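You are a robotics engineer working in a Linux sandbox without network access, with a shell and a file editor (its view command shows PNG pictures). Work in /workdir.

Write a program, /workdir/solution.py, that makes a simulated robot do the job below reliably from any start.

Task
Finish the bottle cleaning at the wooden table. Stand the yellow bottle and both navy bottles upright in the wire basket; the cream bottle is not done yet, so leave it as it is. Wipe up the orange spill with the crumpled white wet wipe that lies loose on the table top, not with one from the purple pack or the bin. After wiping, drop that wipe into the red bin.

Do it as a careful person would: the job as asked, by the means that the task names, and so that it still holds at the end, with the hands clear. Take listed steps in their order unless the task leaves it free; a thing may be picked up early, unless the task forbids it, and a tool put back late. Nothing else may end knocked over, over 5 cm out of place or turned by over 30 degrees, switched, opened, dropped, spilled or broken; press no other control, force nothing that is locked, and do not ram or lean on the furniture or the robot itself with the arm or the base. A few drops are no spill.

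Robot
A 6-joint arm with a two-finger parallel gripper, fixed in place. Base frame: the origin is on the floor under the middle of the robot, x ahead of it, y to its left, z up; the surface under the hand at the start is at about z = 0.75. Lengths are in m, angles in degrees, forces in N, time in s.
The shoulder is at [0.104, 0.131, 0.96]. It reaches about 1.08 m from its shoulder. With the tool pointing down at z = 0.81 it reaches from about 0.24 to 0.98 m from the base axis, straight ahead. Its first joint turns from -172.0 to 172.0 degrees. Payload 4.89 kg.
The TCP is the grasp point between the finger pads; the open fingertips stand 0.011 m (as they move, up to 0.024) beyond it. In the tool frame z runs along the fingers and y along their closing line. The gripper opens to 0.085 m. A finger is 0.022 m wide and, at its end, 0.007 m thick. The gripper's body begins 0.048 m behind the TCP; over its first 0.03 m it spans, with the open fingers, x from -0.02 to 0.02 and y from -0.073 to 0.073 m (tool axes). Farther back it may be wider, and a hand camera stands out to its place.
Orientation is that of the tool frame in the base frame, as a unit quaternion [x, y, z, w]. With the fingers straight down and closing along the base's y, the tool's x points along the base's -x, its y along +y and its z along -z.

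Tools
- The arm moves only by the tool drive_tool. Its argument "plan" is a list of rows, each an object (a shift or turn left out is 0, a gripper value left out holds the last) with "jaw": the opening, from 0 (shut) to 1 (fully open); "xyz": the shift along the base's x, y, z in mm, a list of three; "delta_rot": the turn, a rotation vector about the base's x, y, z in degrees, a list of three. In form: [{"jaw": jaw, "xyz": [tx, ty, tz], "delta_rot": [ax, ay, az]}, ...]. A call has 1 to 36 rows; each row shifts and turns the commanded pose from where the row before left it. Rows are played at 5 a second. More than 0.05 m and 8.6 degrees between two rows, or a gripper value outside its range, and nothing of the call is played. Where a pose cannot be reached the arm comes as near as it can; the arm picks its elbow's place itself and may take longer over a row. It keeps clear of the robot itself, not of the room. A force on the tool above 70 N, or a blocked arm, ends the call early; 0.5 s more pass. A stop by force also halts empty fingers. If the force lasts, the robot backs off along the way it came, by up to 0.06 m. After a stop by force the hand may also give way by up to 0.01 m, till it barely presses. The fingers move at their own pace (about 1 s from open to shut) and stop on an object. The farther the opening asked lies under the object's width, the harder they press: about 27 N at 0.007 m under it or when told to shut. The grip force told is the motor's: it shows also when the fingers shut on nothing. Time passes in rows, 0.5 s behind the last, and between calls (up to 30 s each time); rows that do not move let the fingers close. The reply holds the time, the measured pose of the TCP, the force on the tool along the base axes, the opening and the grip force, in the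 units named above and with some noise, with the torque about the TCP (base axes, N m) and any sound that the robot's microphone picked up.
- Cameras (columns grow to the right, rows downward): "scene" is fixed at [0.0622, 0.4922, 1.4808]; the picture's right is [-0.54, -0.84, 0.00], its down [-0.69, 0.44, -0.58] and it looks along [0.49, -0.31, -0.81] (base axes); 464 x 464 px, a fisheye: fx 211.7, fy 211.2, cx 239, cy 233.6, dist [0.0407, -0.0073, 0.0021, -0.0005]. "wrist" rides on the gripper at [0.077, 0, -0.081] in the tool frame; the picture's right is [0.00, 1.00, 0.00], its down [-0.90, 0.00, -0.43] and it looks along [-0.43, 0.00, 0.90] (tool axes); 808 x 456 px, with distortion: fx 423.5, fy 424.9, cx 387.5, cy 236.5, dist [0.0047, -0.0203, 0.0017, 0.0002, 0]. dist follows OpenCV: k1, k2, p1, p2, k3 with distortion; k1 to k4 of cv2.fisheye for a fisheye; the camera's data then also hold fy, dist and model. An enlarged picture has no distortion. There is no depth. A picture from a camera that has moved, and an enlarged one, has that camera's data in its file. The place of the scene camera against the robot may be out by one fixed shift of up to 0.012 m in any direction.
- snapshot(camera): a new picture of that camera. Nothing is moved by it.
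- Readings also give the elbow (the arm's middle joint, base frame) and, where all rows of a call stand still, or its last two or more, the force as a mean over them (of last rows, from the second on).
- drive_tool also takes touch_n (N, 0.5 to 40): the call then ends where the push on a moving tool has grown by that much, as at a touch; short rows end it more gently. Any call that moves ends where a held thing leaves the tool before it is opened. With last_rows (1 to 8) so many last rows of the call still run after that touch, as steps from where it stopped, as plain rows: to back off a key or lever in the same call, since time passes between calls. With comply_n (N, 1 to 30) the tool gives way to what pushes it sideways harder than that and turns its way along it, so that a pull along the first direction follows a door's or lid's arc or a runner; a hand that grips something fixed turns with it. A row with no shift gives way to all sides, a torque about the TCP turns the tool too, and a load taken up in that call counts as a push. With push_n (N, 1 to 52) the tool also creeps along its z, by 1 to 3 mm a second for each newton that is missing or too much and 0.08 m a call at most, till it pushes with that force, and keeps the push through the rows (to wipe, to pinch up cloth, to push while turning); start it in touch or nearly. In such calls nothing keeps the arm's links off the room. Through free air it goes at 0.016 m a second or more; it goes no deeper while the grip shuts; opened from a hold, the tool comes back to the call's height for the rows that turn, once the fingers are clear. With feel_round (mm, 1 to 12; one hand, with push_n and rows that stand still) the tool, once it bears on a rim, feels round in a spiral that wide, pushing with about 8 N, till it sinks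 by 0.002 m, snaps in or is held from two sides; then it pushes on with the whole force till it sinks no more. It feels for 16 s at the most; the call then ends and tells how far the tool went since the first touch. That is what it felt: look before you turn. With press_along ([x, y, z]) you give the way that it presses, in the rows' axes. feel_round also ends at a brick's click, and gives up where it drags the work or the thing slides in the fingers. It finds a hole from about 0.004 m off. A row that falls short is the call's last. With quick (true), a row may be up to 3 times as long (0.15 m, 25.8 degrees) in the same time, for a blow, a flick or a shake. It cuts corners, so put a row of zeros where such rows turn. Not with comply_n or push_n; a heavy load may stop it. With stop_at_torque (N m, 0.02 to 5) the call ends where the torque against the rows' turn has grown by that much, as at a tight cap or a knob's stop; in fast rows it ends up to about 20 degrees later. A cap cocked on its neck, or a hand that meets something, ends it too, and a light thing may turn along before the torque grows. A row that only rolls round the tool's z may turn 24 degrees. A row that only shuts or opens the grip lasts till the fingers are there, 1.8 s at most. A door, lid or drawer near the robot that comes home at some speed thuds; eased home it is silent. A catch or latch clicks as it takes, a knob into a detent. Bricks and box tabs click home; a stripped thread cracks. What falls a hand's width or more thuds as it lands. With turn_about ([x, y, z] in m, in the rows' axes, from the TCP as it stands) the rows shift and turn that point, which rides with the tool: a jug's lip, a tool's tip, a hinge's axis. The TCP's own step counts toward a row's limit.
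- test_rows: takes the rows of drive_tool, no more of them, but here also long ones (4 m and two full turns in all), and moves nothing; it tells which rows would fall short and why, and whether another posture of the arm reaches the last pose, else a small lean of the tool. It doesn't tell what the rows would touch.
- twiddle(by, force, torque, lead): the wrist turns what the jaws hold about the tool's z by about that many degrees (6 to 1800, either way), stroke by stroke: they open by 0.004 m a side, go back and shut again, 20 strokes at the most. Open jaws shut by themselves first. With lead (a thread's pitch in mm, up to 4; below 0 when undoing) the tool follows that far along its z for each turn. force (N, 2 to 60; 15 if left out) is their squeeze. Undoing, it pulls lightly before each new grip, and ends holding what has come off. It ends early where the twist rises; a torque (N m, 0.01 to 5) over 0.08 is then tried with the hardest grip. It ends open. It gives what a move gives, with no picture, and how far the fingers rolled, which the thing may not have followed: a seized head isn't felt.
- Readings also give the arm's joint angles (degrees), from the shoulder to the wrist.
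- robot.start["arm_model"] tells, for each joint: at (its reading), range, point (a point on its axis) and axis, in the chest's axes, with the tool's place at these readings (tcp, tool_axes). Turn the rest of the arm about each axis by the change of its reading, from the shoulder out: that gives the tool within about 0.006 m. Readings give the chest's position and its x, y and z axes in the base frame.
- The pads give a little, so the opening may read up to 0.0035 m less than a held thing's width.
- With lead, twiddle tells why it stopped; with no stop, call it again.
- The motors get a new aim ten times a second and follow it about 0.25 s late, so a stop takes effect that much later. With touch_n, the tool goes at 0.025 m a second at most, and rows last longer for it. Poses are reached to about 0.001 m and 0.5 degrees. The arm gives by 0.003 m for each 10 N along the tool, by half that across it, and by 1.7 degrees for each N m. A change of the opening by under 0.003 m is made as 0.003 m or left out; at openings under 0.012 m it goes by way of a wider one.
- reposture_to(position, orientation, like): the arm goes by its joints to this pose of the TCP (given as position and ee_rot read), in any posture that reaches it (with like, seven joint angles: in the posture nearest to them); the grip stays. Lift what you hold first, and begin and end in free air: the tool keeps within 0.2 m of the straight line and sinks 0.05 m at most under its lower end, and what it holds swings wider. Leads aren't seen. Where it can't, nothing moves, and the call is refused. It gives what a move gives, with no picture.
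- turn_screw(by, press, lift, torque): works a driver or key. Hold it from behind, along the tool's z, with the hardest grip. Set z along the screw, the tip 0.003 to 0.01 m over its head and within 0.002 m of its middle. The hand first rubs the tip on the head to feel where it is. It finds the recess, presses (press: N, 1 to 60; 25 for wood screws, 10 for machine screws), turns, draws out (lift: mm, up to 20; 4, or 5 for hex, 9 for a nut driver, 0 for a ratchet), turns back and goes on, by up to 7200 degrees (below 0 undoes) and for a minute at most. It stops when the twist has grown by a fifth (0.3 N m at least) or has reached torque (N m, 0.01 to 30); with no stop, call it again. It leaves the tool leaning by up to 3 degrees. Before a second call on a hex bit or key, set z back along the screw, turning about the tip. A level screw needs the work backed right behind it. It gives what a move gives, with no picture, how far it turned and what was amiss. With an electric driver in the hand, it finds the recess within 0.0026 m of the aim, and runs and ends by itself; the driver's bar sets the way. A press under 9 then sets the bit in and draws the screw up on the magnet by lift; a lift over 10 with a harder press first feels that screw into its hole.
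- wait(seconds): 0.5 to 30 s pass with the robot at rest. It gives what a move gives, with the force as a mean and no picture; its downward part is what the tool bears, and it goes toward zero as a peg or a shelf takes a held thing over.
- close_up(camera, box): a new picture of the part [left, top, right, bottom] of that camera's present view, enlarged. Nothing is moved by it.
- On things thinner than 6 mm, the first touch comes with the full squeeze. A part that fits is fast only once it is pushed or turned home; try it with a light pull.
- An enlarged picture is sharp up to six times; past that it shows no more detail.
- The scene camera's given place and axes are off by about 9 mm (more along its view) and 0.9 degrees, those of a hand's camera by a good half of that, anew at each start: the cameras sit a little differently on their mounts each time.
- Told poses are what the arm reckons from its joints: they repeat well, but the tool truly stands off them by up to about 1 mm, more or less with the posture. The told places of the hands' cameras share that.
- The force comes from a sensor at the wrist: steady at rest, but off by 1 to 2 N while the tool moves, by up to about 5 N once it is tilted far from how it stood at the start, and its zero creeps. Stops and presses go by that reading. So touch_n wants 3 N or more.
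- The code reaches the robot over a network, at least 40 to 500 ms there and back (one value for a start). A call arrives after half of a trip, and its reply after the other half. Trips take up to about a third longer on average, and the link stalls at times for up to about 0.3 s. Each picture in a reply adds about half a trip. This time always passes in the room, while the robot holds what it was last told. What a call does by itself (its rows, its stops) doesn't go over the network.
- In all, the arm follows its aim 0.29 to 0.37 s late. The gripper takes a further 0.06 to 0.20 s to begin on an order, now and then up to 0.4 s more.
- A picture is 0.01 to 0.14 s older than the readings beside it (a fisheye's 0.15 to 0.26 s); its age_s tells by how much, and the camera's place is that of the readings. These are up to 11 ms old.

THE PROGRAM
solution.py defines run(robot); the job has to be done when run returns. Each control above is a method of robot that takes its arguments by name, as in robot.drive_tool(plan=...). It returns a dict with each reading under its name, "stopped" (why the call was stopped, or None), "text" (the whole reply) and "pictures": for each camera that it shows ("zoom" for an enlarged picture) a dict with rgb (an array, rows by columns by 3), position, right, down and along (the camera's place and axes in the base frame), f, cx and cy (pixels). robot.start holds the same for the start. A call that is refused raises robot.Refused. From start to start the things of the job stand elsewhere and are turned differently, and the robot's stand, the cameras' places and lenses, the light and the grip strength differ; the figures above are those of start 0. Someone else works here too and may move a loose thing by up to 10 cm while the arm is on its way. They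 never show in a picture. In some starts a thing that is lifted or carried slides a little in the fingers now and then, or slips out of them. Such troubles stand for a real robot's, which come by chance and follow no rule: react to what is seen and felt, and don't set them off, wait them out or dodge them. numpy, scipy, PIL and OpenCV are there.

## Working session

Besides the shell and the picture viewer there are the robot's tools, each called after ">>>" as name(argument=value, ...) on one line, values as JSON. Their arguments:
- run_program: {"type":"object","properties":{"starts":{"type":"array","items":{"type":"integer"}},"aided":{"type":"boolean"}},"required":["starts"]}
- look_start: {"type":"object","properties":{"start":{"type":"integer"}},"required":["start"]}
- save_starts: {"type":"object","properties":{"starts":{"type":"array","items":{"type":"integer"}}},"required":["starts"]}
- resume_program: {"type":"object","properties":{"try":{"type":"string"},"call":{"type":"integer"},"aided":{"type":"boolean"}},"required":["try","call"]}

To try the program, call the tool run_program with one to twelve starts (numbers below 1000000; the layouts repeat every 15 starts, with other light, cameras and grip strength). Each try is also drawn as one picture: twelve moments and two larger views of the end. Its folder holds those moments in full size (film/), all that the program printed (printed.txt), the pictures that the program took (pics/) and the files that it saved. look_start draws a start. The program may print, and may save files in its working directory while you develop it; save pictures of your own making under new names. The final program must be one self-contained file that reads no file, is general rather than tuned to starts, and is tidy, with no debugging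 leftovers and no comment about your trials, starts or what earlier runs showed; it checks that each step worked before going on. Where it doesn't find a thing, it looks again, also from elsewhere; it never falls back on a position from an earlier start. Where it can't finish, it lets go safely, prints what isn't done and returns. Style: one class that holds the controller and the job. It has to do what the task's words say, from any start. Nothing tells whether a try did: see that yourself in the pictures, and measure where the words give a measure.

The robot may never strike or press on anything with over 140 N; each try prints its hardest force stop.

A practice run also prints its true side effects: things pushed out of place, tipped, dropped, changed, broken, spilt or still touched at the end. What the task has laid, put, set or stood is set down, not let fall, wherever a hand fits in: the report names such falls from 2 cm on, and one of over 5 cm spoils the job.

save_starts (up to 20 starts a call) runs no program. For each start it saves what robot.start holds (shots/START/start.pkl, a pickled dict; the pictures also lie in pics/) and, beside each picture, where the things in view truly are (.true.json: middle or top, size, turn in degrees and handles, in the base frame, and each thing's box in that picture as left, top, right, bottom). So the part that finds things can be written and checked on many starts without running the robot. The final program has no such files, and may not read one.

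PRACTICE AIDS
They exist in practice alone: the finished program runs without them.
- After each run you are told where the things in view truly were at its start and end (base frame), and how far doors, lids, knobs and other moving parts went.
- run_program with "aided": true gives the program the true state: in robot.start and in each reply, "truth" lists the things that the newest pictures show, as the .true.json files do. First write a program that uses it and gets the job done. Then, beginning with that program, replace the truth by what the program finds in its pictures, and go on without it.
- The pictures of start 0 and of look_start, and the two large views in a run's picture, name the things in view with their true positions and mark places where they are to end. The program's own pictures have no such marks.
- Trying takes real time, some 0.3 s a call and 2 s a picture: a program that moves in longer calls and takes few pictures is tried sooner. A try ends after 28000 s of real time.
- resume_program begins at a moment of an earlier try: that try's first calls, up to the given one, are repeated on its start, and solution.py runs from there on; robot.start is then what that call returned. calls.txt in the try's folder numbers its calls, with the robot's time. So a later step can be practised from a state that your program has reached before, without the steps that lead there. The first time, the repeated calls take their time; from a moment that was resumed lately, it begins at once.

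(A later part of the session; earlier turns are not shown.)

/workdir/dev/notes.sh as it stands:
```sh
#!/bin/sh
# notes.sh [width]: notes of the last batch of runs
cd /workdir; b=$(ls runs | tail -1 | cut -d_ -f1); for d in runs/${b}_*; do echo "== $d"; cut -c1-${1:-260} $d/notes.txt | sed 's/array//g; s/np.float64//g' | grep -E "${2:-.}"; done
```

>>> run_program(starts=[30,31], aided=true)

```text
start 30: the program ran to its end; ended at 577 s after 254 calls; force stops 0; side effects: none; picture: runs/013_start30/film.png
truly, at the start (base frame, m): yellow bottle middle [1.016, 0.233, 0.827], turned 52.0 degrees; basket top [0.388, -0.102, 0.755], turned -95.0 degrees; navy bottle middle [0.925, -0.002, 0.834], turned -139.0 degrees; navy bottle middle [0.992, -0.188, 0.834], turned -61.0 degrees; wet wipe middle [0.679, -0.036, 0.759], its own corners [[0.69, -0.017, 0.756], [0.725, 0.005, 0.753], [0.63, -0.083, 0.772], [0.638, -0.095, 0.75]], 27% lying open; red bin middle [0.399, 0.3, 0.871], turned 169.0 degrees
truly, at the end (base frame, m): yellow bottle middle [0.367, -0.101, 0.832], turned 60.0 degrees; basket top [0.388, -0.102, 0.755], turned -95.0 degrees; navy bottle middle [0.4, -0.184, 0.839], turned 175.0 degrees; navy bottle middle [0.411, -0.026, 0.839], turned -13.0 degrees; red bin middle [0.399, 0.3, 0.871], turned 169.0 degrees; navy bottle lid middle [0.411, -0.027, 0.927], turned to -0.0 degrees (shut 0.0, open 150.0); yellow bottle lid middle [0.367, -0.101, 0.912], turned to -0.0 degrees (shut 0.0, open 150.0); navy bottle lid middle [0.4, -0.184, 0.927], turned to -0.0 degrees (shut 0.0, open 150.0); stained wipe middle [0.387, 0.259, 0.981], its own corners [[0.369, 0.269, 0.976], [0.32, 0.292, 0.979], [0.44, 0.205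, 0.991], [0.453, 0.241, 0.958]], 31% lying open; dried wipe wad middle [0.416, 0.242, 0.952], turned -69.0 degrees; wire basket middle [0.388, -0.102, 0.825], turned -95.0 degrees
truly, parts that move: navy bottle lid turns from 0 (shut) to 150 (open) degrees: -0 at the start, -0 to 0.2 on the way, -0 at the end; cream bottle lid turns from 0 (shut) to 150 (open) degrees: -0 at the start, -0 to -0 on the way, -0 at the end; navy bottle lid turns from 0 (shut) to 150 (open) degrees: -0 at the start, -0 to -0 on the way, -0 at the end; navy bottle lid turns from 0 (shut) to 150 (open) degrees: -0 at the start, -0 to -0 on the way, -0 at the end; yellow bottle lid turns from 0 (shut) to 150 (open) degrees: -0 at the start, -0 to 0.3 on the way, -0 at the end; navy bottle lid turns from 0 (shut) to 150 (open) degrees: -0 at the start, -0 to -0 on the way, -0 at the end; navy bottle lid turns from 0 (shut) to 150 (open) degrees: -0 at the start, -0 to -0 on the way, -0 at the end
Trouble: what the hand held has slipped out.
Trouble: what the hand held has slipped out.
Trouble: there is no room to stand on the table.

start 31: the program ran to its end; ended at 314 s after 112 calls; force stops 0; side effects: none; picture: runs/013_start31/film.png
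truly, at the start (base frame, m): yellow bottle middle [0.626, 0.002, 0.827], turned 98.0 degrees; basket top [0.37, -0.177, 0.755], turned 111.0 degrees; navy bottle middle [0.744, -0.189, 0.834], turned 84.0 degrees; navy bottle middle [0.94, -0.322, 0.834], turned 9.0 degrees; wet wipe middle [0.679, -0.286, 0.759], its own corners [[0.69, -0.267, 0.756], [0.725, -0.244, 0.753], [0.63, -0.333, 0.772], [0.638, -0.345, 0.75]], 27% lying open; red bin middle [0.443, 0.193, 0.871], turned 171.0 degrees; stained wipe middle [0.435, 0.153, 0.981], its own corners [[0.418, 0.161, 0.976], [0.369, 0.186, 0.98], [0.488, 0.1, 0.992], [0.501, 0.135, 0.96]], 31% lying open; dried wipe wad middle [0.466, 0.136, 0.951], turned -66.0 degrees; yellow bottle lid middle [0.626, 0.002, 0.907], turned to -0.0 degrees (shut 0.0, open 150.0); dried wipe wad middle [0.389, 0.171, 0.952], turned 155.0 degrees; dried wipe wad middle [0.459, 0.135, 0.907], turned -144.0 degrees; stained wipe middle [0.458, 0.234, 0.981], its own corners [[0.475, 0.225, 0.974], [0.527, 0.208, 0.978], [0.394, 0.278, 0.99], [0.386, 0.237, 0.967]], 30% lying open; dried wipe wad middle [0.499, 0.217, 0.951], turned 84.0 degrees; dried wipe wad middle [0.389, 0.178, 0.908], turned -24.0 degrees; navy bottle lid middle [0.744, -0.189, 0.922], turned to -0.0 degrees (shut 0.0, open 150.0); dried wipe wad middle [0.42, 0.248, 0.951], turned 173.0 degrees
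truly, at the end (base frame, m): yellow bottle middle [0.375, -0.106, 0.832], turned 91.0 degrees; basket top [0.37, -0.177, 0.755], turned 112.0 degrees; navy bottle middle [0.427, -0.212, 0.839], turned 101.0 degrees; navy bottle middle [0.353, -0.244, 0.839], turned -67.0 degrees; red bin middle [0.443, 0.193, 0.871], turned 171.0 degrees; navy bottle lid middle [0.427, -0.212, 0.927], turned to -0.0 degrees (shut 0.0, open 150.0); navy bottle lid middle [0.353, -0.244, 0.927], turned to -0.0 degrees (shut 0.0, open 150.0); yellow bottle lid middle [0.375, -0.106, 0.912], turned to -0.0 degrees (shut 0.0, open 150.0); stained wipe middle [0.435, 0.151, 0.981], its own corners [[0.418, 0.158, 0.974], [0.366, 0.179, 0.979], [0.493, 0.101, 0.991], [0.503, 0.14, 0.958]], 31% lying open; dried wipe wad middle [0.466, 0.137, 0.951], turned -66.0 degrees; dried wipe wad middle [0.387, 0.165, 0.951], turned 156.0 degrees; wire basket middle [0.37, -0.177, 0.825], turned 112.0 degrees
truly, parts that move: yellow bottle lid turns from 0 (shut) to 150 (open) degrees: -0 at the start, -0 to 0.1 on the way, -0 at the end; navy bottle lid turns from 0 (shut) to 150 (open) degrees: -0 at the start, -0 to -0 on the way, -0 at the end; cream bottle lid turns from 0 (shut) to 150 (open) degrees: -0 at the start, -0 to -0 on the way, -0 at the end; navy bottle lid turns from 0 (shut) to 150 (open) degrees: -0 at the start, -0 to -0 on the way, -0 at the end; navy bottle lid turns from 0 (shut) to 150 (open) degrees: -0 at the start, -0 to -0 on the way, -0 at the end; navy bottle lid turns from 0 (shut) to 150 (open) degrees: -0 at the start, -0 to -0 on the way, -0 at the end; navy bottle lid turns from 0 (shut) to 150 (open) degrees: -0 at the start, -0 to -0 on the way, -0 at the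 end; navy bottle lid turns from 0 (shut) to 150 (open) degrees: -0 at the start, -0 to -0 on the way, -0 at the end
```

```bash
cd /workdir; dev/notes.sh 200 | grep -v -E "measure|pick_bottle|force on the tool"
```

```text
== runs/013_start30
[13 21s] find_things (True, 6, ['navy [ 0.925 -0.003  0.836] yaw43 tilt0', 'navy [ 0.994 -0.191  0.836] yaw-53 tilt0', 'yellow [1.014 0.231 0.829] yaw50 tilt0', 'cream [0.839 0.149 0.817] yaw-100 tilt
[17 32s] choose_grasp (([  0.924,  -0.003,   0.916, -48.333,   0.   ]), 0.035, -0.025, 'stand in the basket')
[27 52s] take_view ('held', 'navy [ 0.4   -0.186  1.022] yaw-1 tilt0', 'lean -0.3', 'rim', (0.0), ([0.4, -0.184, 1.02], 177.0, 0))
[32 66s] set_down ('stand in the basket', ([  0.4  ,  -0.185,   0.981, -90.   ,  -0.243]), 'navy [ 0.4   -0.186  0.836] yaw-1 tilt0')
[36 75s] choose_grasp (([   0.99 ,   -0.189,    0.915, -165.833,  -40.   ]), 0.035, -0.0205, 'stand in the basket')
[48 104s] take_view ('held', 'navy [ 0.412 -0.028  1.024] yaw-14 tilt1', 'lean -41.1', 'rim', (0.0), ([0.411, -0.026, 1.016], -13.0, 0))
[53 118s] set_down ('stand in the basket', ([   0.411,   -0.026,    0.982, -120.027,  -39.917]), 'navy [ 0.412 -0.029  0.836] yaw-14 tilt0')
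[58 129s] choose_grasp (([ 0.999,  0.223,  0.89 , 28.5  , 20.   ]), 0.038, 0.006, 'stand in the basket')
call 66 t 143.9 row 8: the held thing left the tool; th thud [0.9294, 0.2069, 1.0862] [0.3, -1.1, 0.4]
PRINT Trouble: what the hand held has slipped out.
[80 168s] find_things (True, 6, ['navy [ 0.411 -0.025  0.836] yaw-14 tilt0', 'navy [ 0.401 -0.185  0.836] yaw-7 tilt0', 'yellow [0.79  0.259 0.769] yaw-74 tilt90', 'cream [0.84  0.148 0.817] yaw83 til
[84 179s] choose_grasp (([ 0.77 ,  0.257,  0.779, 15.   , 20.   ]), 0.064, -0.02, 'lay on the table')
[94 199s] take_view ('held', 'yellow [0.661 0.266 0.925] yaw-0 tilt61', 'lean -41.0', 'rim', (0.0), ([0.661, 0.283, 0.948], -180.0, 93))
[96 202s] take_view ('held', 'yellow [0.663 0.269 0.949] yaw15 tilt84', 'lean -35.0', 'rim', (0.0), ([0.659, 0.285, 0.977], -164.0, 122))
[98 204s] take_view ('held', 'yellow [0.659 0.279 0.948] yaw15 tilt90', 'lean -35.0', 'rim', (0.0), ([0.656, 0.291, 0.978], -164.0, 128))
call 101 t 216.1  thud [0.6642, 0.2663, 0.8054] [-0.2, -2.8, -1.7]
[103 219s] set_down ('lay on the table', ([  0.663,   0.266,   0.996, 104.986,  55.125]), 'yellow [0.66  0.28  0.769] yaw15 tilt90')
[107 226s] choose_grasp (([  0.667,   0.27 ,   0.779, 103.333,  45.   ]), 0.064, -0.025, 'stand on the table')
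[118 253s] take_view ('held', 'yellow [0.66  0.28  1.015] yaw0 tilt0', 'lean -44.8', 'rim', (0.0), ([0.66, 0.28, 1.005], 179.0, 4))
call 119 t 259.2 row 28: the held thing left the tool; t thud [0.661, 0.2902, 0.8947] [2.4, 0.5, 0.5]
PRINT Trouble: what the hand held has slipped out.
[133 284s] find_things (True, 6, ['navy [ 0.411 -0.025  0.836] yaw-14 tilt0', 'navy [ 0.401 -0.185  0.836] yaw-5 tilt0', 'yellow [0.727 0.191 0.769] yaw10 tilt90', 'cream [0.839 0.148 0.817] yaw-98 ti
[137 293s] choose_grasp (([ 0.723,  0.223,  0.779, 99.167, 35.   ]), 0.066, 0.0048, 'stand on the table')
[147 315s] take_view ('held', 'yellow [0.661 0.283 1.   ] yaw0 tilt11', 'lean -66.2', 'rim', (0.0), ([0.661, 0.278, 1.0], 0.0, 5))
PRINT Trouble: there is no room to stand on the table.
[150 321s] take_view ('held', 'yellow [0.661 0.275 0.944] yaw14 tilt87', 'lean -63.2', 'rim', (0.0), ([0.66, 0.279, 0.943], 15.0, 84))
[152 323s] take_view ('held', 'yellow [0.66  0.28  0.948] yaw14 tilt85', 'lean -58.2', 'rim', (0.0), ([0.659, 0.284, 0.95], 15.0, 86))
[154 325s] take_view ('held', 'yellow [0.662 0.275 0.94 ] yaw13 tilt93', 'lean -61.2', 'rim', (0.0), ([0.659, 0.284, 0.951], 15.0, 92))
[158 342s] set_down ('lay on the table', ([  0.654,   0.303,   0.975, 104.917,  31.842]), 'yellow [0.662 0.275 0.769] yaw15 tilt90')
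[171 364s] find_things (False, 6, ['navy [ 0.411 -0.025  0.836] yaw-15 tilt0', 'navy [ 0.4   -0.185  0.836] yaw-3 tilt0', 'cream [0.84  0.148 0.817] yaw-97 tilt0'], ([ 0.387, -0.102, 84.938]), ar
[175 376s] find_things (True, 8, ['navy [ 0.411 -0.025  0.836] yaw-15 tilt0', 'navy [ 0.4   -0.186  0.836] yaw-7 tilt0', 'yellow [0.661 0.279 0.769] yaw-166 tilt90', 'cream [0.844 0.15  0.817] yaw-92 
[179 387s] choose_grasp (([  0.665,   0.26 ,   0.779, 103.333,  45.   ]), 0.064, -0.025, 'stand on the table')
[189 410s] take_view ('held', 'yellow [0.66  0.281 1.014] yaw0 tilt0', 'lean -45.0', 'rim', (0.0), ([0.659, 0.28, 1.005], 0.0, 2))
[194 426s] set_down ('stand on the table', ([  0.659,   0.291,   0.975,  89.776, -45.046]), 'yellow [0.66  0.281 0.829] yaw-0 tilt0')
[198 434s] choose_grasp (([0.658, 0.282, 0.891, 1.667, 0.   ]), 0.029, -0.025, 'stand in the basket')
[209 455s] take_view ('held', 'yellow [ 0.367 -0.101  1.013] yaw56 tilt0', 'lean -0.3', 'rim', (0.0), ([0.366, -0.102, 1.012], 59.0, 0))
[214 470s] set_down ('stand in the basket', ([ 0.367, -0.1  ,  0.982, 59.746, -0.512]), 'yellow [ 0.367 -0.101  0.829] yaw57 tilt0')
[228 501s] take_wipe (([ 0.677, -0.039,  0.869, 44.772, -0.081]), 0.0024)
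[235 537s] scrub (([  0.64 ,   0.081,   1.032, 119.899,   0.099]), 0.0024)
find_residue None
find_hollow (([0.399, 0.295, 0.992]), 160)
changed_area 74.2
[252 573s] bin_wipe [([0.404, 0.29, 0.818], 0.856)]
== runs/013_start31
[13 26s] find_things (True, 6, ['navy [ 0.942 -0.323  0.836] yaw7 tilt0', 'navy [ 0.747 -0.189  0.836] yaw86 tilt0', 'yellow [0.626 0.001 0.829] yaw-82 tilt0', 'cream [ 0.819 -0.034  0.817] yaw90 tilt
[17 39s] choose_grasp (([   0.746,   -0.188,    0.916, -185.   ,    0.   ]), 0.035, -0.025, 'stand in the basket')
[27 65s] take_view ('held', 'navy [ 0.428 -0.212  1.017] yaw98 tilt0', 'lean -0.1', 'rim', (0.0), ([0.427, -0.212, 1.012], 102.0, 0))
[32 81s] set_down ('stand in the basket', ([   0.427,   -0.212,    0.981, -165.295,    0.   ]), 'navy [ 0.429 -0.213  0.836] yaw97 tilt0')
[36 92s] choose_grasp (([  0.627,   0.002,   0.891, -85.   ,   0.   ]), 0.029, -0.025, 'stand in the basket')
[47 119s] take_view ('held', 'yellow [ 0.369 -0.115  1.01 ] yaw-101 tilt0', 'lean -0.2', 'rim', (0.0), ([0.37, -0.116, 1.008], 90.0, 1))
[52 134s] set_down ('stand in the basket', ([  0.369,  -0.118,   0.983, -90.   ,  -0.162]), 'yellow [ 0.37  -0.116  0.829] yaw-101 tilt0')
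[56 144s] choose_grasp (([  0.94 ,  -0.32 ,   0.915, 107.5  , -30.   ]), 0.035, -0.0219, 'stand in the basket')
[67 173s] take_view ('held', 'navy [ 0.355 -0.241  1.024] yaw-70 tilt0', 'lean -30.1', 'rim', (0.0), ([0.353, -0.242, 1.013], -67.0, 0))
[72 189s] set_down ('stand in the basket', ([  0.356,  -0.241,   0.982,  29.842, -30.301]), 'navy [ 0.355 -0.242  0.836] yaw-70 tilt0')
[86 226s] take_wipe (([ 0.674, -0.287,  0.869, 41.836,  0.066]), 0.0025)
[93 265s] scrub (([ 0.631, -0.183,  1.032, 90.   ,  0.162]), 0.0021)
find_residue None
find_hollow (([0.444, 0.186, 0.992]), 160)
changed_area 37.1
[110 308s] bin_wipe [([0.448, 0.186, 0.767], 0.81)]
```

```bash
cd /workdir && wc -l src/*.py && cat src/a_head.py src/b_geo.py src/c_view.py
```

```text
   18 src/a_head.py
  128 src/b_geo.py
  153 src/c_view.py
  238 src/d_bottles.py
  218 src/e_things.py
  188 src/f_plan.py
  468 src/g_job.py
 1411 total
"""Stand the yellow and navy bottles in the wire basket, wipe up the spill, and bin the wipe.

A pose of the hand is (x, y, z, heading, lean): the fingers lean from straight down toward the heading, and the
jaws always close along a level line. Lengths are in m, angles in degrees. All things are found with the wrist camera.
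"""
from collections import namedtuple
from itertools import combinations, product
from types import SimpleNamespace

import cv2
import numpy as np
from scipy import ndimage, optimize
from scipy.spatial.transform import Rotation

UP = np.array([0.0, 0.0, 1.0])
TABLE_Z = 0.75
FULL_OPENING = 0.085


# ---------------------------------------------------------------- the arm and the room round it

SHOULDER = np.array([0.06, 0.0, 0.96])
UPPER_ARM, FOREARM, SIDE_STEP, WRIST_LINK, HAND_LENGTH = 0.425, 0.392, 0.134, 0.1, 0.242
JOINT_LOW = np.array([-150, -45, 14, -55, 22, -168])
JOINT_HIGH = np.array([150, 105, 145, 260, 158, 168])

# An obstacle on the table: a rounded rectangle up to a height, narrower toward its foot by the flare, solid or hollow.
Block = namedtuple("Block", "x y yaw half_x half_y corner top flare hollow")


def heading(angle):
    """The level unit vector at an angle from the base's x."""
    radians = np.radians(angle)
    return np.stack([np.cos(radians), np.sin(radians), np.zeros_like(radians)], -1)


def bearing(vector):
    return float(np.degrees(np.arctan2(vector[1], vector[0])))


def wrap(angle, period=360.0):
    return (angle + period / 2) % period - period / 2


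def tool_axes(pose):
    """The tool's axes at one pose or many, as columns."""
    pose = np.asarray(pose, float)
    ahead, side = heading(pose[..., 3]), heading(pose[..., 3] + 90)
    lean = np.radians(pose[..., 4:5])
    z = ahead * np.sin(lean) - UP * np.cos(lean)
    return np.stack([np.cross(side, z), side, z], -1)


def shifted(pose, shift):
    """One pose or many, shifted in the base frame."""
    pose = np.array(pose, float)
    pose[..., :3] += shift
    return pose


def solve_arm(poses):
    """The joint angles at poses, and the centres and radii of spheres that cover the arm there."""
    axes = tool_axes(poses)
    wrist = poses[:, :3] - HAND_LENGTH * axes[..., 2] - SHOULDER
    out = np.sqrt(np.maximum(wrist[:, 0] ** 2 + wrist[:, 1] ** 2 - SIDE_STEP ** 2, 1e-6))
    q1 = np.degrees(np.arctan2(wrist[:, 1], wrist[:, 0]) - np.arctan2(SIDE_STEP, out))
    ahead, side = heading(q1), heading(q1 + 90)
    link = np.cross(axes[..., 2], side)
    link /= np.linalg.norm(link, axis=1, keepdims=True) + 1e-9
    link_out = (link * ahead).sum(1)
    r, h = out - WRIST_LINK * link_out, wrist[:, 2] - WRIST_LINK * link[:, 2]
    q3 = np.arccos(np.clip((r * r + h * h - UPPER_ARM ** 2 - FOREARM ** 2) / (2 * UPPER_ARM * FOREARM), -1, 1))
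    q2 = np.arctan2(r, h) - np.arctan2(FOREARM * np.sin(q3), UPPER_ARM + FOREARM * np.cos(q3))
    q4 = q2 + q3 + np.arctan2(link[:, 2], link_out)
    q5 = np.arccos((side * axes[..., 2]).sum(1))
    q6 = np.arctan2((axes[..., 1] * link).sum(1), -(axes[..., 0] * link).sum(1))
    joints = np.column_stack([q1, np.degrees(np.column_stack([q2, q3, q4, q5, q6]))])
    elbow = SHOULDER + UPPER_ARM * (ahead * np.sin(q2)[:, None] + UP * np.cos(q2)[:, None])
    wrist = wrist + SHOULDER
    knee = wrist - WRIST_LINK * link
    fore_end = knee - SIDE_STEP * side
    chain = [(SHOULDER + 0.138 * side, elbow + 0.138 * side, 8, 0.062), (elbow, fore_end, 9, 0.055),
             (fore_end - 0.01 * side, knee + 0.02 * side, 4, 0.05), (knee - 0.02 * link, wrist, 4, 0.048)]
    centres = [a[:, None] + (b - a)[:, None] * np.linspace(0, 1, n)[:, None] for a, b, n, _ in chain]
    return joints, np.concatenate(centres, 1), np.concatenate([[radius] * n for _, _, n, radius in chain])


def unwound(poses):
    """The poses with each heading taken in the turn that the last joint can reach."""
    poses = np.array(poses, float).reshape(-1, 5)
    joints = solve_arm(poses)[0]
    reachable = joints[:, 0] - joints[:, 5]
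    poses[:, 3] = reachable + wrap(poses[:, 3] - reachable)
    return poses


def tip_length(opening):
    """How far the fingertips stand beyond the TCP."""
    return np.interp(opening, [0, 0.02, 0.043, 0.068, 0.085], [0.024, 0.0238, 0.022, 0.0165, 0.011])


def hand_spheres(opening):
    """Spheres (x, y, z, radius) in the tool frame that cover the gripper and its camera."""
    tip, half = tip_length(opening), opening / 2
    balls = [(0, 0, z, 0.041) for z in np.arange(-0.11, -0.28, -0.025)]
    balls += [(0.084, 0, -0.1, 0.024), (0.058, 0, -0.117, 0.012), (-0.04, 0, -0.094, 0.022), (-0.04, 0, -0.114, 0.022)]
    for s in (-1, 1):
        balls += [(x, s * (half + 0.006), tip - z, 0.007) for x in (-0.006, 0.006) for z in (0.005, 0.016, 0.027)]
        balls += [(0, s * (half + 0.017), tip - 0.05, 0.019), (0, s * (0.52 * half + 0.037), tip - 0.07, 0.02),
                  (0, s * (0.2 * half + 0.046), tip - 0.095, 0.02), (0, s * 0.018, -0.074, 0.026)]
    return np.array(balls)


def outline_distance(points, block):
    """How far points lie outside a block's outline, seen from above."""
    rel = points[..., :2] - (block.x, block.y)
    c, s = np.cos(np.radians(block.yaw)), np.sin(np.radians(block.yaw))
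    u = np.abs(rel[..., 0] * c + rel[..., 1] * s) - block.half_x + block.corner
    v = np.abs(rel[..., 1] * c - rel[..., 0] * s) - block.half_y + block.corner
    return np.hypot(np.maximum(u, 0), np.maximum(v, 0)) + np.minimum(np.maximum(u, v), 0) - block.corner


def block_distance(points, block):
    above = points[..., 2] - block.top
    aside = outline_distance(points, block) + block.flare * np.maximum(-above, 0)
    if block.hollow:
        aside = np.abs(aside) - 0.004
    return np.hypot(np.maximum(aside, 0), np.maximum(above, 0)) + np.minimum(np.maximum(aside, above), 0)


def clearance(poses, hand, blocks, walls, floor):
    """Per pose, the least gap of the robot to blocks and walls and of the hand to a floor; -1 where out of reach."""
    joints, arm, radii = solve_arm(poses)
    balls = poses[:, None, :3] + hand[:, :3] @ tool_axes(poses).transpose(0, 2, 1)
    points = np.concatenate([balls, arm], 1)
    room = np.ones(points.shape[:2])
    for normal, offset in walls:
        room = np.minimum(room, offset - points @ normal)
    for block in blocks:
        room = np.minimum(room, block_distance(points, block))
    gaps = np.minimum((room - np.r_[hand[:, 3], radii]).min(-1), (balls[..., 2] - hand[:, 3]).min(1) - floor)
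    to_upper_arm = np.linalg.norm(balls[:, :10, None] - arm[:, None, :8], axis=-1).min((1, 2))
    to_column = np.linalg.norm(balls[..., :2] - SHOULDER[:2], axis=-1).min(1)
    reached = ((joints > JOINT_LOW) & (joints < JOINT_HIGH)).all(1) & (to_upper_arm > 0.14) & (to_column > 0.16)
    return np.where(reached, gaps, -1.0)

# ---------------------------------------------------------------- pictures

def mounted(view, mount):
    """The view with its camera shifted and turned by the error of its mount."""
    place = view.told_place + view.told_axes @ mount[:3]
    axes = view.told_axes @ Rotation.from_rotvec(mount[3:]).as_matrix()
    return SimpleNamespace(**{**vars(view), "place": place, "axes": axes})


def project(view, points):
    """Pixels of points of the base frame; not a number for those behind the camera."""
    local = (points - view.place) @ view.axes
    depth = np.where(local[..., 2] > 0.01, local[..., 2], np.nan)
    x, y = local[..., 0] / depth, local[..., 1] / depth
    k1, k2, p1, p2, k3 = view.dist
    r2 = np.minimum(x * x + y * y, 2.0)
    gain = 1 + r2 * (k1 + r2 * (k2 + r2 * k3))
    u = x * gain + 2 * p1 * x * y + p2 * (r2 + 2 * x * x)
    v = y * gain + 2 * p2 * x * y + p1 * (r2 + 2 * y * y)
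    return np.clip(np.stack([u, v], -1) * view.lens[[0, 1], [0, 1]] + view.lens[:2, 2], -4000, 4000)


def on_level(view, pixels, z):
    """Where the rays of pixels meet the height z."""
    flat = cv2.undistortPoints(np.asarray(pixels, float).reshape(-1, 1, 2), view.lens, view.dist).reshape(-1, 2)
    rays = np.column_stack([flat, np.ones(len(flat))]) @ view.axes.T
    return view.place + rays * (z - view.place[2]) / np.minimum(rays[:, 2:], -1e-3)


def sample(view, image, points):
    """An image's values at a 2-D array of points; zero outside the picture."""
    pixels = np.nan_to_num(project(view, points), nan=-9).astype(np.float32)
    return cv2.remap(np.asarray(image, np.float32), pixels[..., 0], pixels[..., 1], cv2.INTER_LINEAR)


def level_grid(x0, x1, y0, y1, step, z=TABLE_Z):
    return np.stack(np.broadcast_arrays(np.arange(x0, x1, step)[:, None], np.arange(y0, y1, step), z), -1)


def disc(radius):
    return cv2.getStructuringElement(cv2.MORPH_ELLIPSE, (2 * radius + 1, 2 * radius + 1))


def grown(mask, radius):
    """A mask grown by so many pixels, or shrunk if they are negative."""
    change = cv2.dilate if radius > 0 else cv2.erode
    return change(mask.astype(np.uint8), disc(abs(radius))) > 0


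def draw_solid(canvas, rings, origin=(0, 0)):
    """Fill the outline of a solid that is given by the pixels of its successive cross-sections."""
    for pair in np.concatenate([rings[:-1], rings[1:]], 1):
        fixed = np.round((pair[np.isfinite(pair[:, 0])] - origin) * 16).astype(np.int32)
        if len(fixed) > 2:
            cv2.fillConvexPoly(canvas, cv2.convexHull(fixed), 1, cv2.LINE_8, 4)
    return canvas


def silhouette(view, rings):
    return draw_solid(np.zeros(view.level.shape, np.uint8), project(view, rings)) > 0


def finger_mask(view, pose, opening, margin):
    """The pixels that the fingers may cover."""
    tip, half = tip_length(opening), opening / 2
    sections = [(0.011, half, half + 0.007, tip + margin), (0.011, half, half + 0.014, tip - 0.008),
                (0.011, half, half + 0.015, tip - 0.038), (0.017, half - 0.002, half + 0.031, tip - 0.048),
                (0.018, half - 0.015, half + 0.032, tip - 0.07)]
    finger = np.array([[(sx * (x + margin), y, z) for sx in (-1, 1) for y in (inner - margin, outer + margin)]
                       for x, inner, outer, z in sections])
    left, right = (silhouette(view, pose[:3] + (finger * (1, side, 1)) @ tool_axes(pose).T) for side in (-1, 1))
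    return left | right


def make_view(picture, pose, opening, mount=None):
    """A wrist picture with its camera model and its colours as logarithms: brightness, red and blue over green."""
    logs = np.log(cv2.GaussianBlur(picture["rgb"].astype(np.float32), (0, 0), 0.9) + 6)
    lens = np.array([[picture["f"], 0, picture["cx"]], [0, picture["fy"], picture["cy"]], [0, 0, 1.0]])
    view = SimpleNamespace(
        told_place=np.array(picture["position"]), lens=lens, dist=np.array(picture["dist"], float),
        told_axes=np.column_stack([picture["right"], picture["down"], picture["along"]]),
        level=logs[..., 1].copy(), red=logs[..., 0] - logs[..., 1], blue=logs[..., 2] - logs[..., 1])
    view.pose, view.opening, view.colours = pose, opening, colour_masks(view.level, view.red, view.blue)
    return with_mount(view, mount)


def with_mount(view, mount):
    """The view seen through a calibrated mount, or else with a wide berth round the fingers."""
    view = mounted(view, np.zeros(6) if mount is None else mount)
    view.free = ~finger_mask(view, view.pose, view.opening, 0.006 if mount is None else 0.002)
    return view


def colour_masks(level, red, blue):
    return {
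        "navy": (blue + red > 0.24) & (blue > -0.08) & (level + 0.5 * blue < 4.15) & (red > -0.12) & (red < 0.5),
        "yellow": (blue < -0.95) & (red < 0.5) & (level > 3.2),
        "cream": (blue < -0.12) & (blue > -0.75) & (red < 0.085 - 0.13 * blue) & (red > -0.02) & (level > 4.1),
        "purple": (blue > 0.33) & (level + 0.5 * blue > 4.15) & (np.abs(red) < 0.1),
        "red": red > 0.62,
        "white": (np.abs(blue + 0.05) < 0.18) & (np.abs(red) < 0.15) & (level > 4.55),
        "wood": (blue < -0.2) & (blue > -0.95) & (red > 0.1 - 0.13 * blue) & (red < 0.55),
    }


def table_matches(views):
    """Patches of wood grain seen in two views: (view, view, pixel, pixel, weights of the match)."""
    step, half, search = 0.002, 15, 9
    grid = level_grid(0.1, 1.2, -0.85, 0.75, step)
    grain, valid = [], []
    for view in views:
        wood = sample(view, view.colours["wood"] & view.free, grid)
        level = sample(view, view.level, grid)
        grain.append(cv2.GaussianBlur(level, (0, 0), 0.8) - cv2.GaussianBlur(level, (0, 0), 4.0))
        valid.append(cv2.blur(wood, (2 * half + 11, 2 * half + 11)) > 0.985)
    matches, edge = [], half + search
    for a, b in combinations(range(len(views)), 2):
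        for i, j in np.argwhere((valid[a] & valid[b])[edge:-edge:half, edge:-edge:half]) * half + edge:
            fit = cv2.matchTemplate(grain[b][i - edge:i + edge + 1, j - edge:j + edge + 1],
                                    grain[a][i - half:i + half + 1, j - half:j + half + 1], cv2.TM_CCOEFF_NORMED)
            r, c = np.unravel_index(fit.argmax(), fit.shape)
            if fit[r, c] < 0.55 or not (0 < r < 2 * search and 0 < c < 2 * search):
                continue
            p = fit[r - 1:r + 2, c - 1:c + 2].astype(float)
            twist = (p[0, 2] + p[2, 0] - p[0, 0] - p[2, 2]) / 4
            bend = np.array([[2 * p[1, 1] - p[0, 1] - p[2, 1], twist], [twist, 2 * p[1, 1] - p[1, 0] - p[1, 2]]])
            if np.linalg.eigvalsh(bend)[0] > 0.005:
                shift = np.linalg.solve(bend, [(p[2, 1] - p[0, 1]) / 2, (p[1, 2] - p[1, 0]) / 2]) + (r - search, c - search)
                there = grid[i, j] + np.r_[shift * step, 0]
                matches.append((a, b, project(views[a], grid[i, j]), project(views[b], there), np.linalg.cholesky(bend)))
    return matches


def calibrate_mount(views):
    """The error of the camera's mount (shift, turn) that makes the table's grain agree between views."""
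    matches = table_matches(views)
    if len(matches) < 25:
        return None
    first, second, first_pixel, second_pixel, weight = map(np.array, zip(*matches))
    which, pixels = np.r_[first, second], np.vstack([first_pixel, second_pixel])
    spread = np.array([0.004] * 3 + [0.008] * 3)

    def misfit(scaled):
        points = np.zeros((len(which), 3))
        for k in np.unique(which):
            points[which == k] = on_level(mounted(views[k], scaled * spread), pixels[which == k], TABLE_Z)
        apart = (points[:len(first)] - points[len(first):])[:, :2]
        return np.r_[np.einsum("ni,nij->nj", apart, weight).ravel() / 0.0004, scaled]

    rough = optimize.least_squares(misfit, np.zeros(6), loss="soft_l1").x
    return optimize.least_squares(misfit, rough, loss="cauchy").x * spread
```

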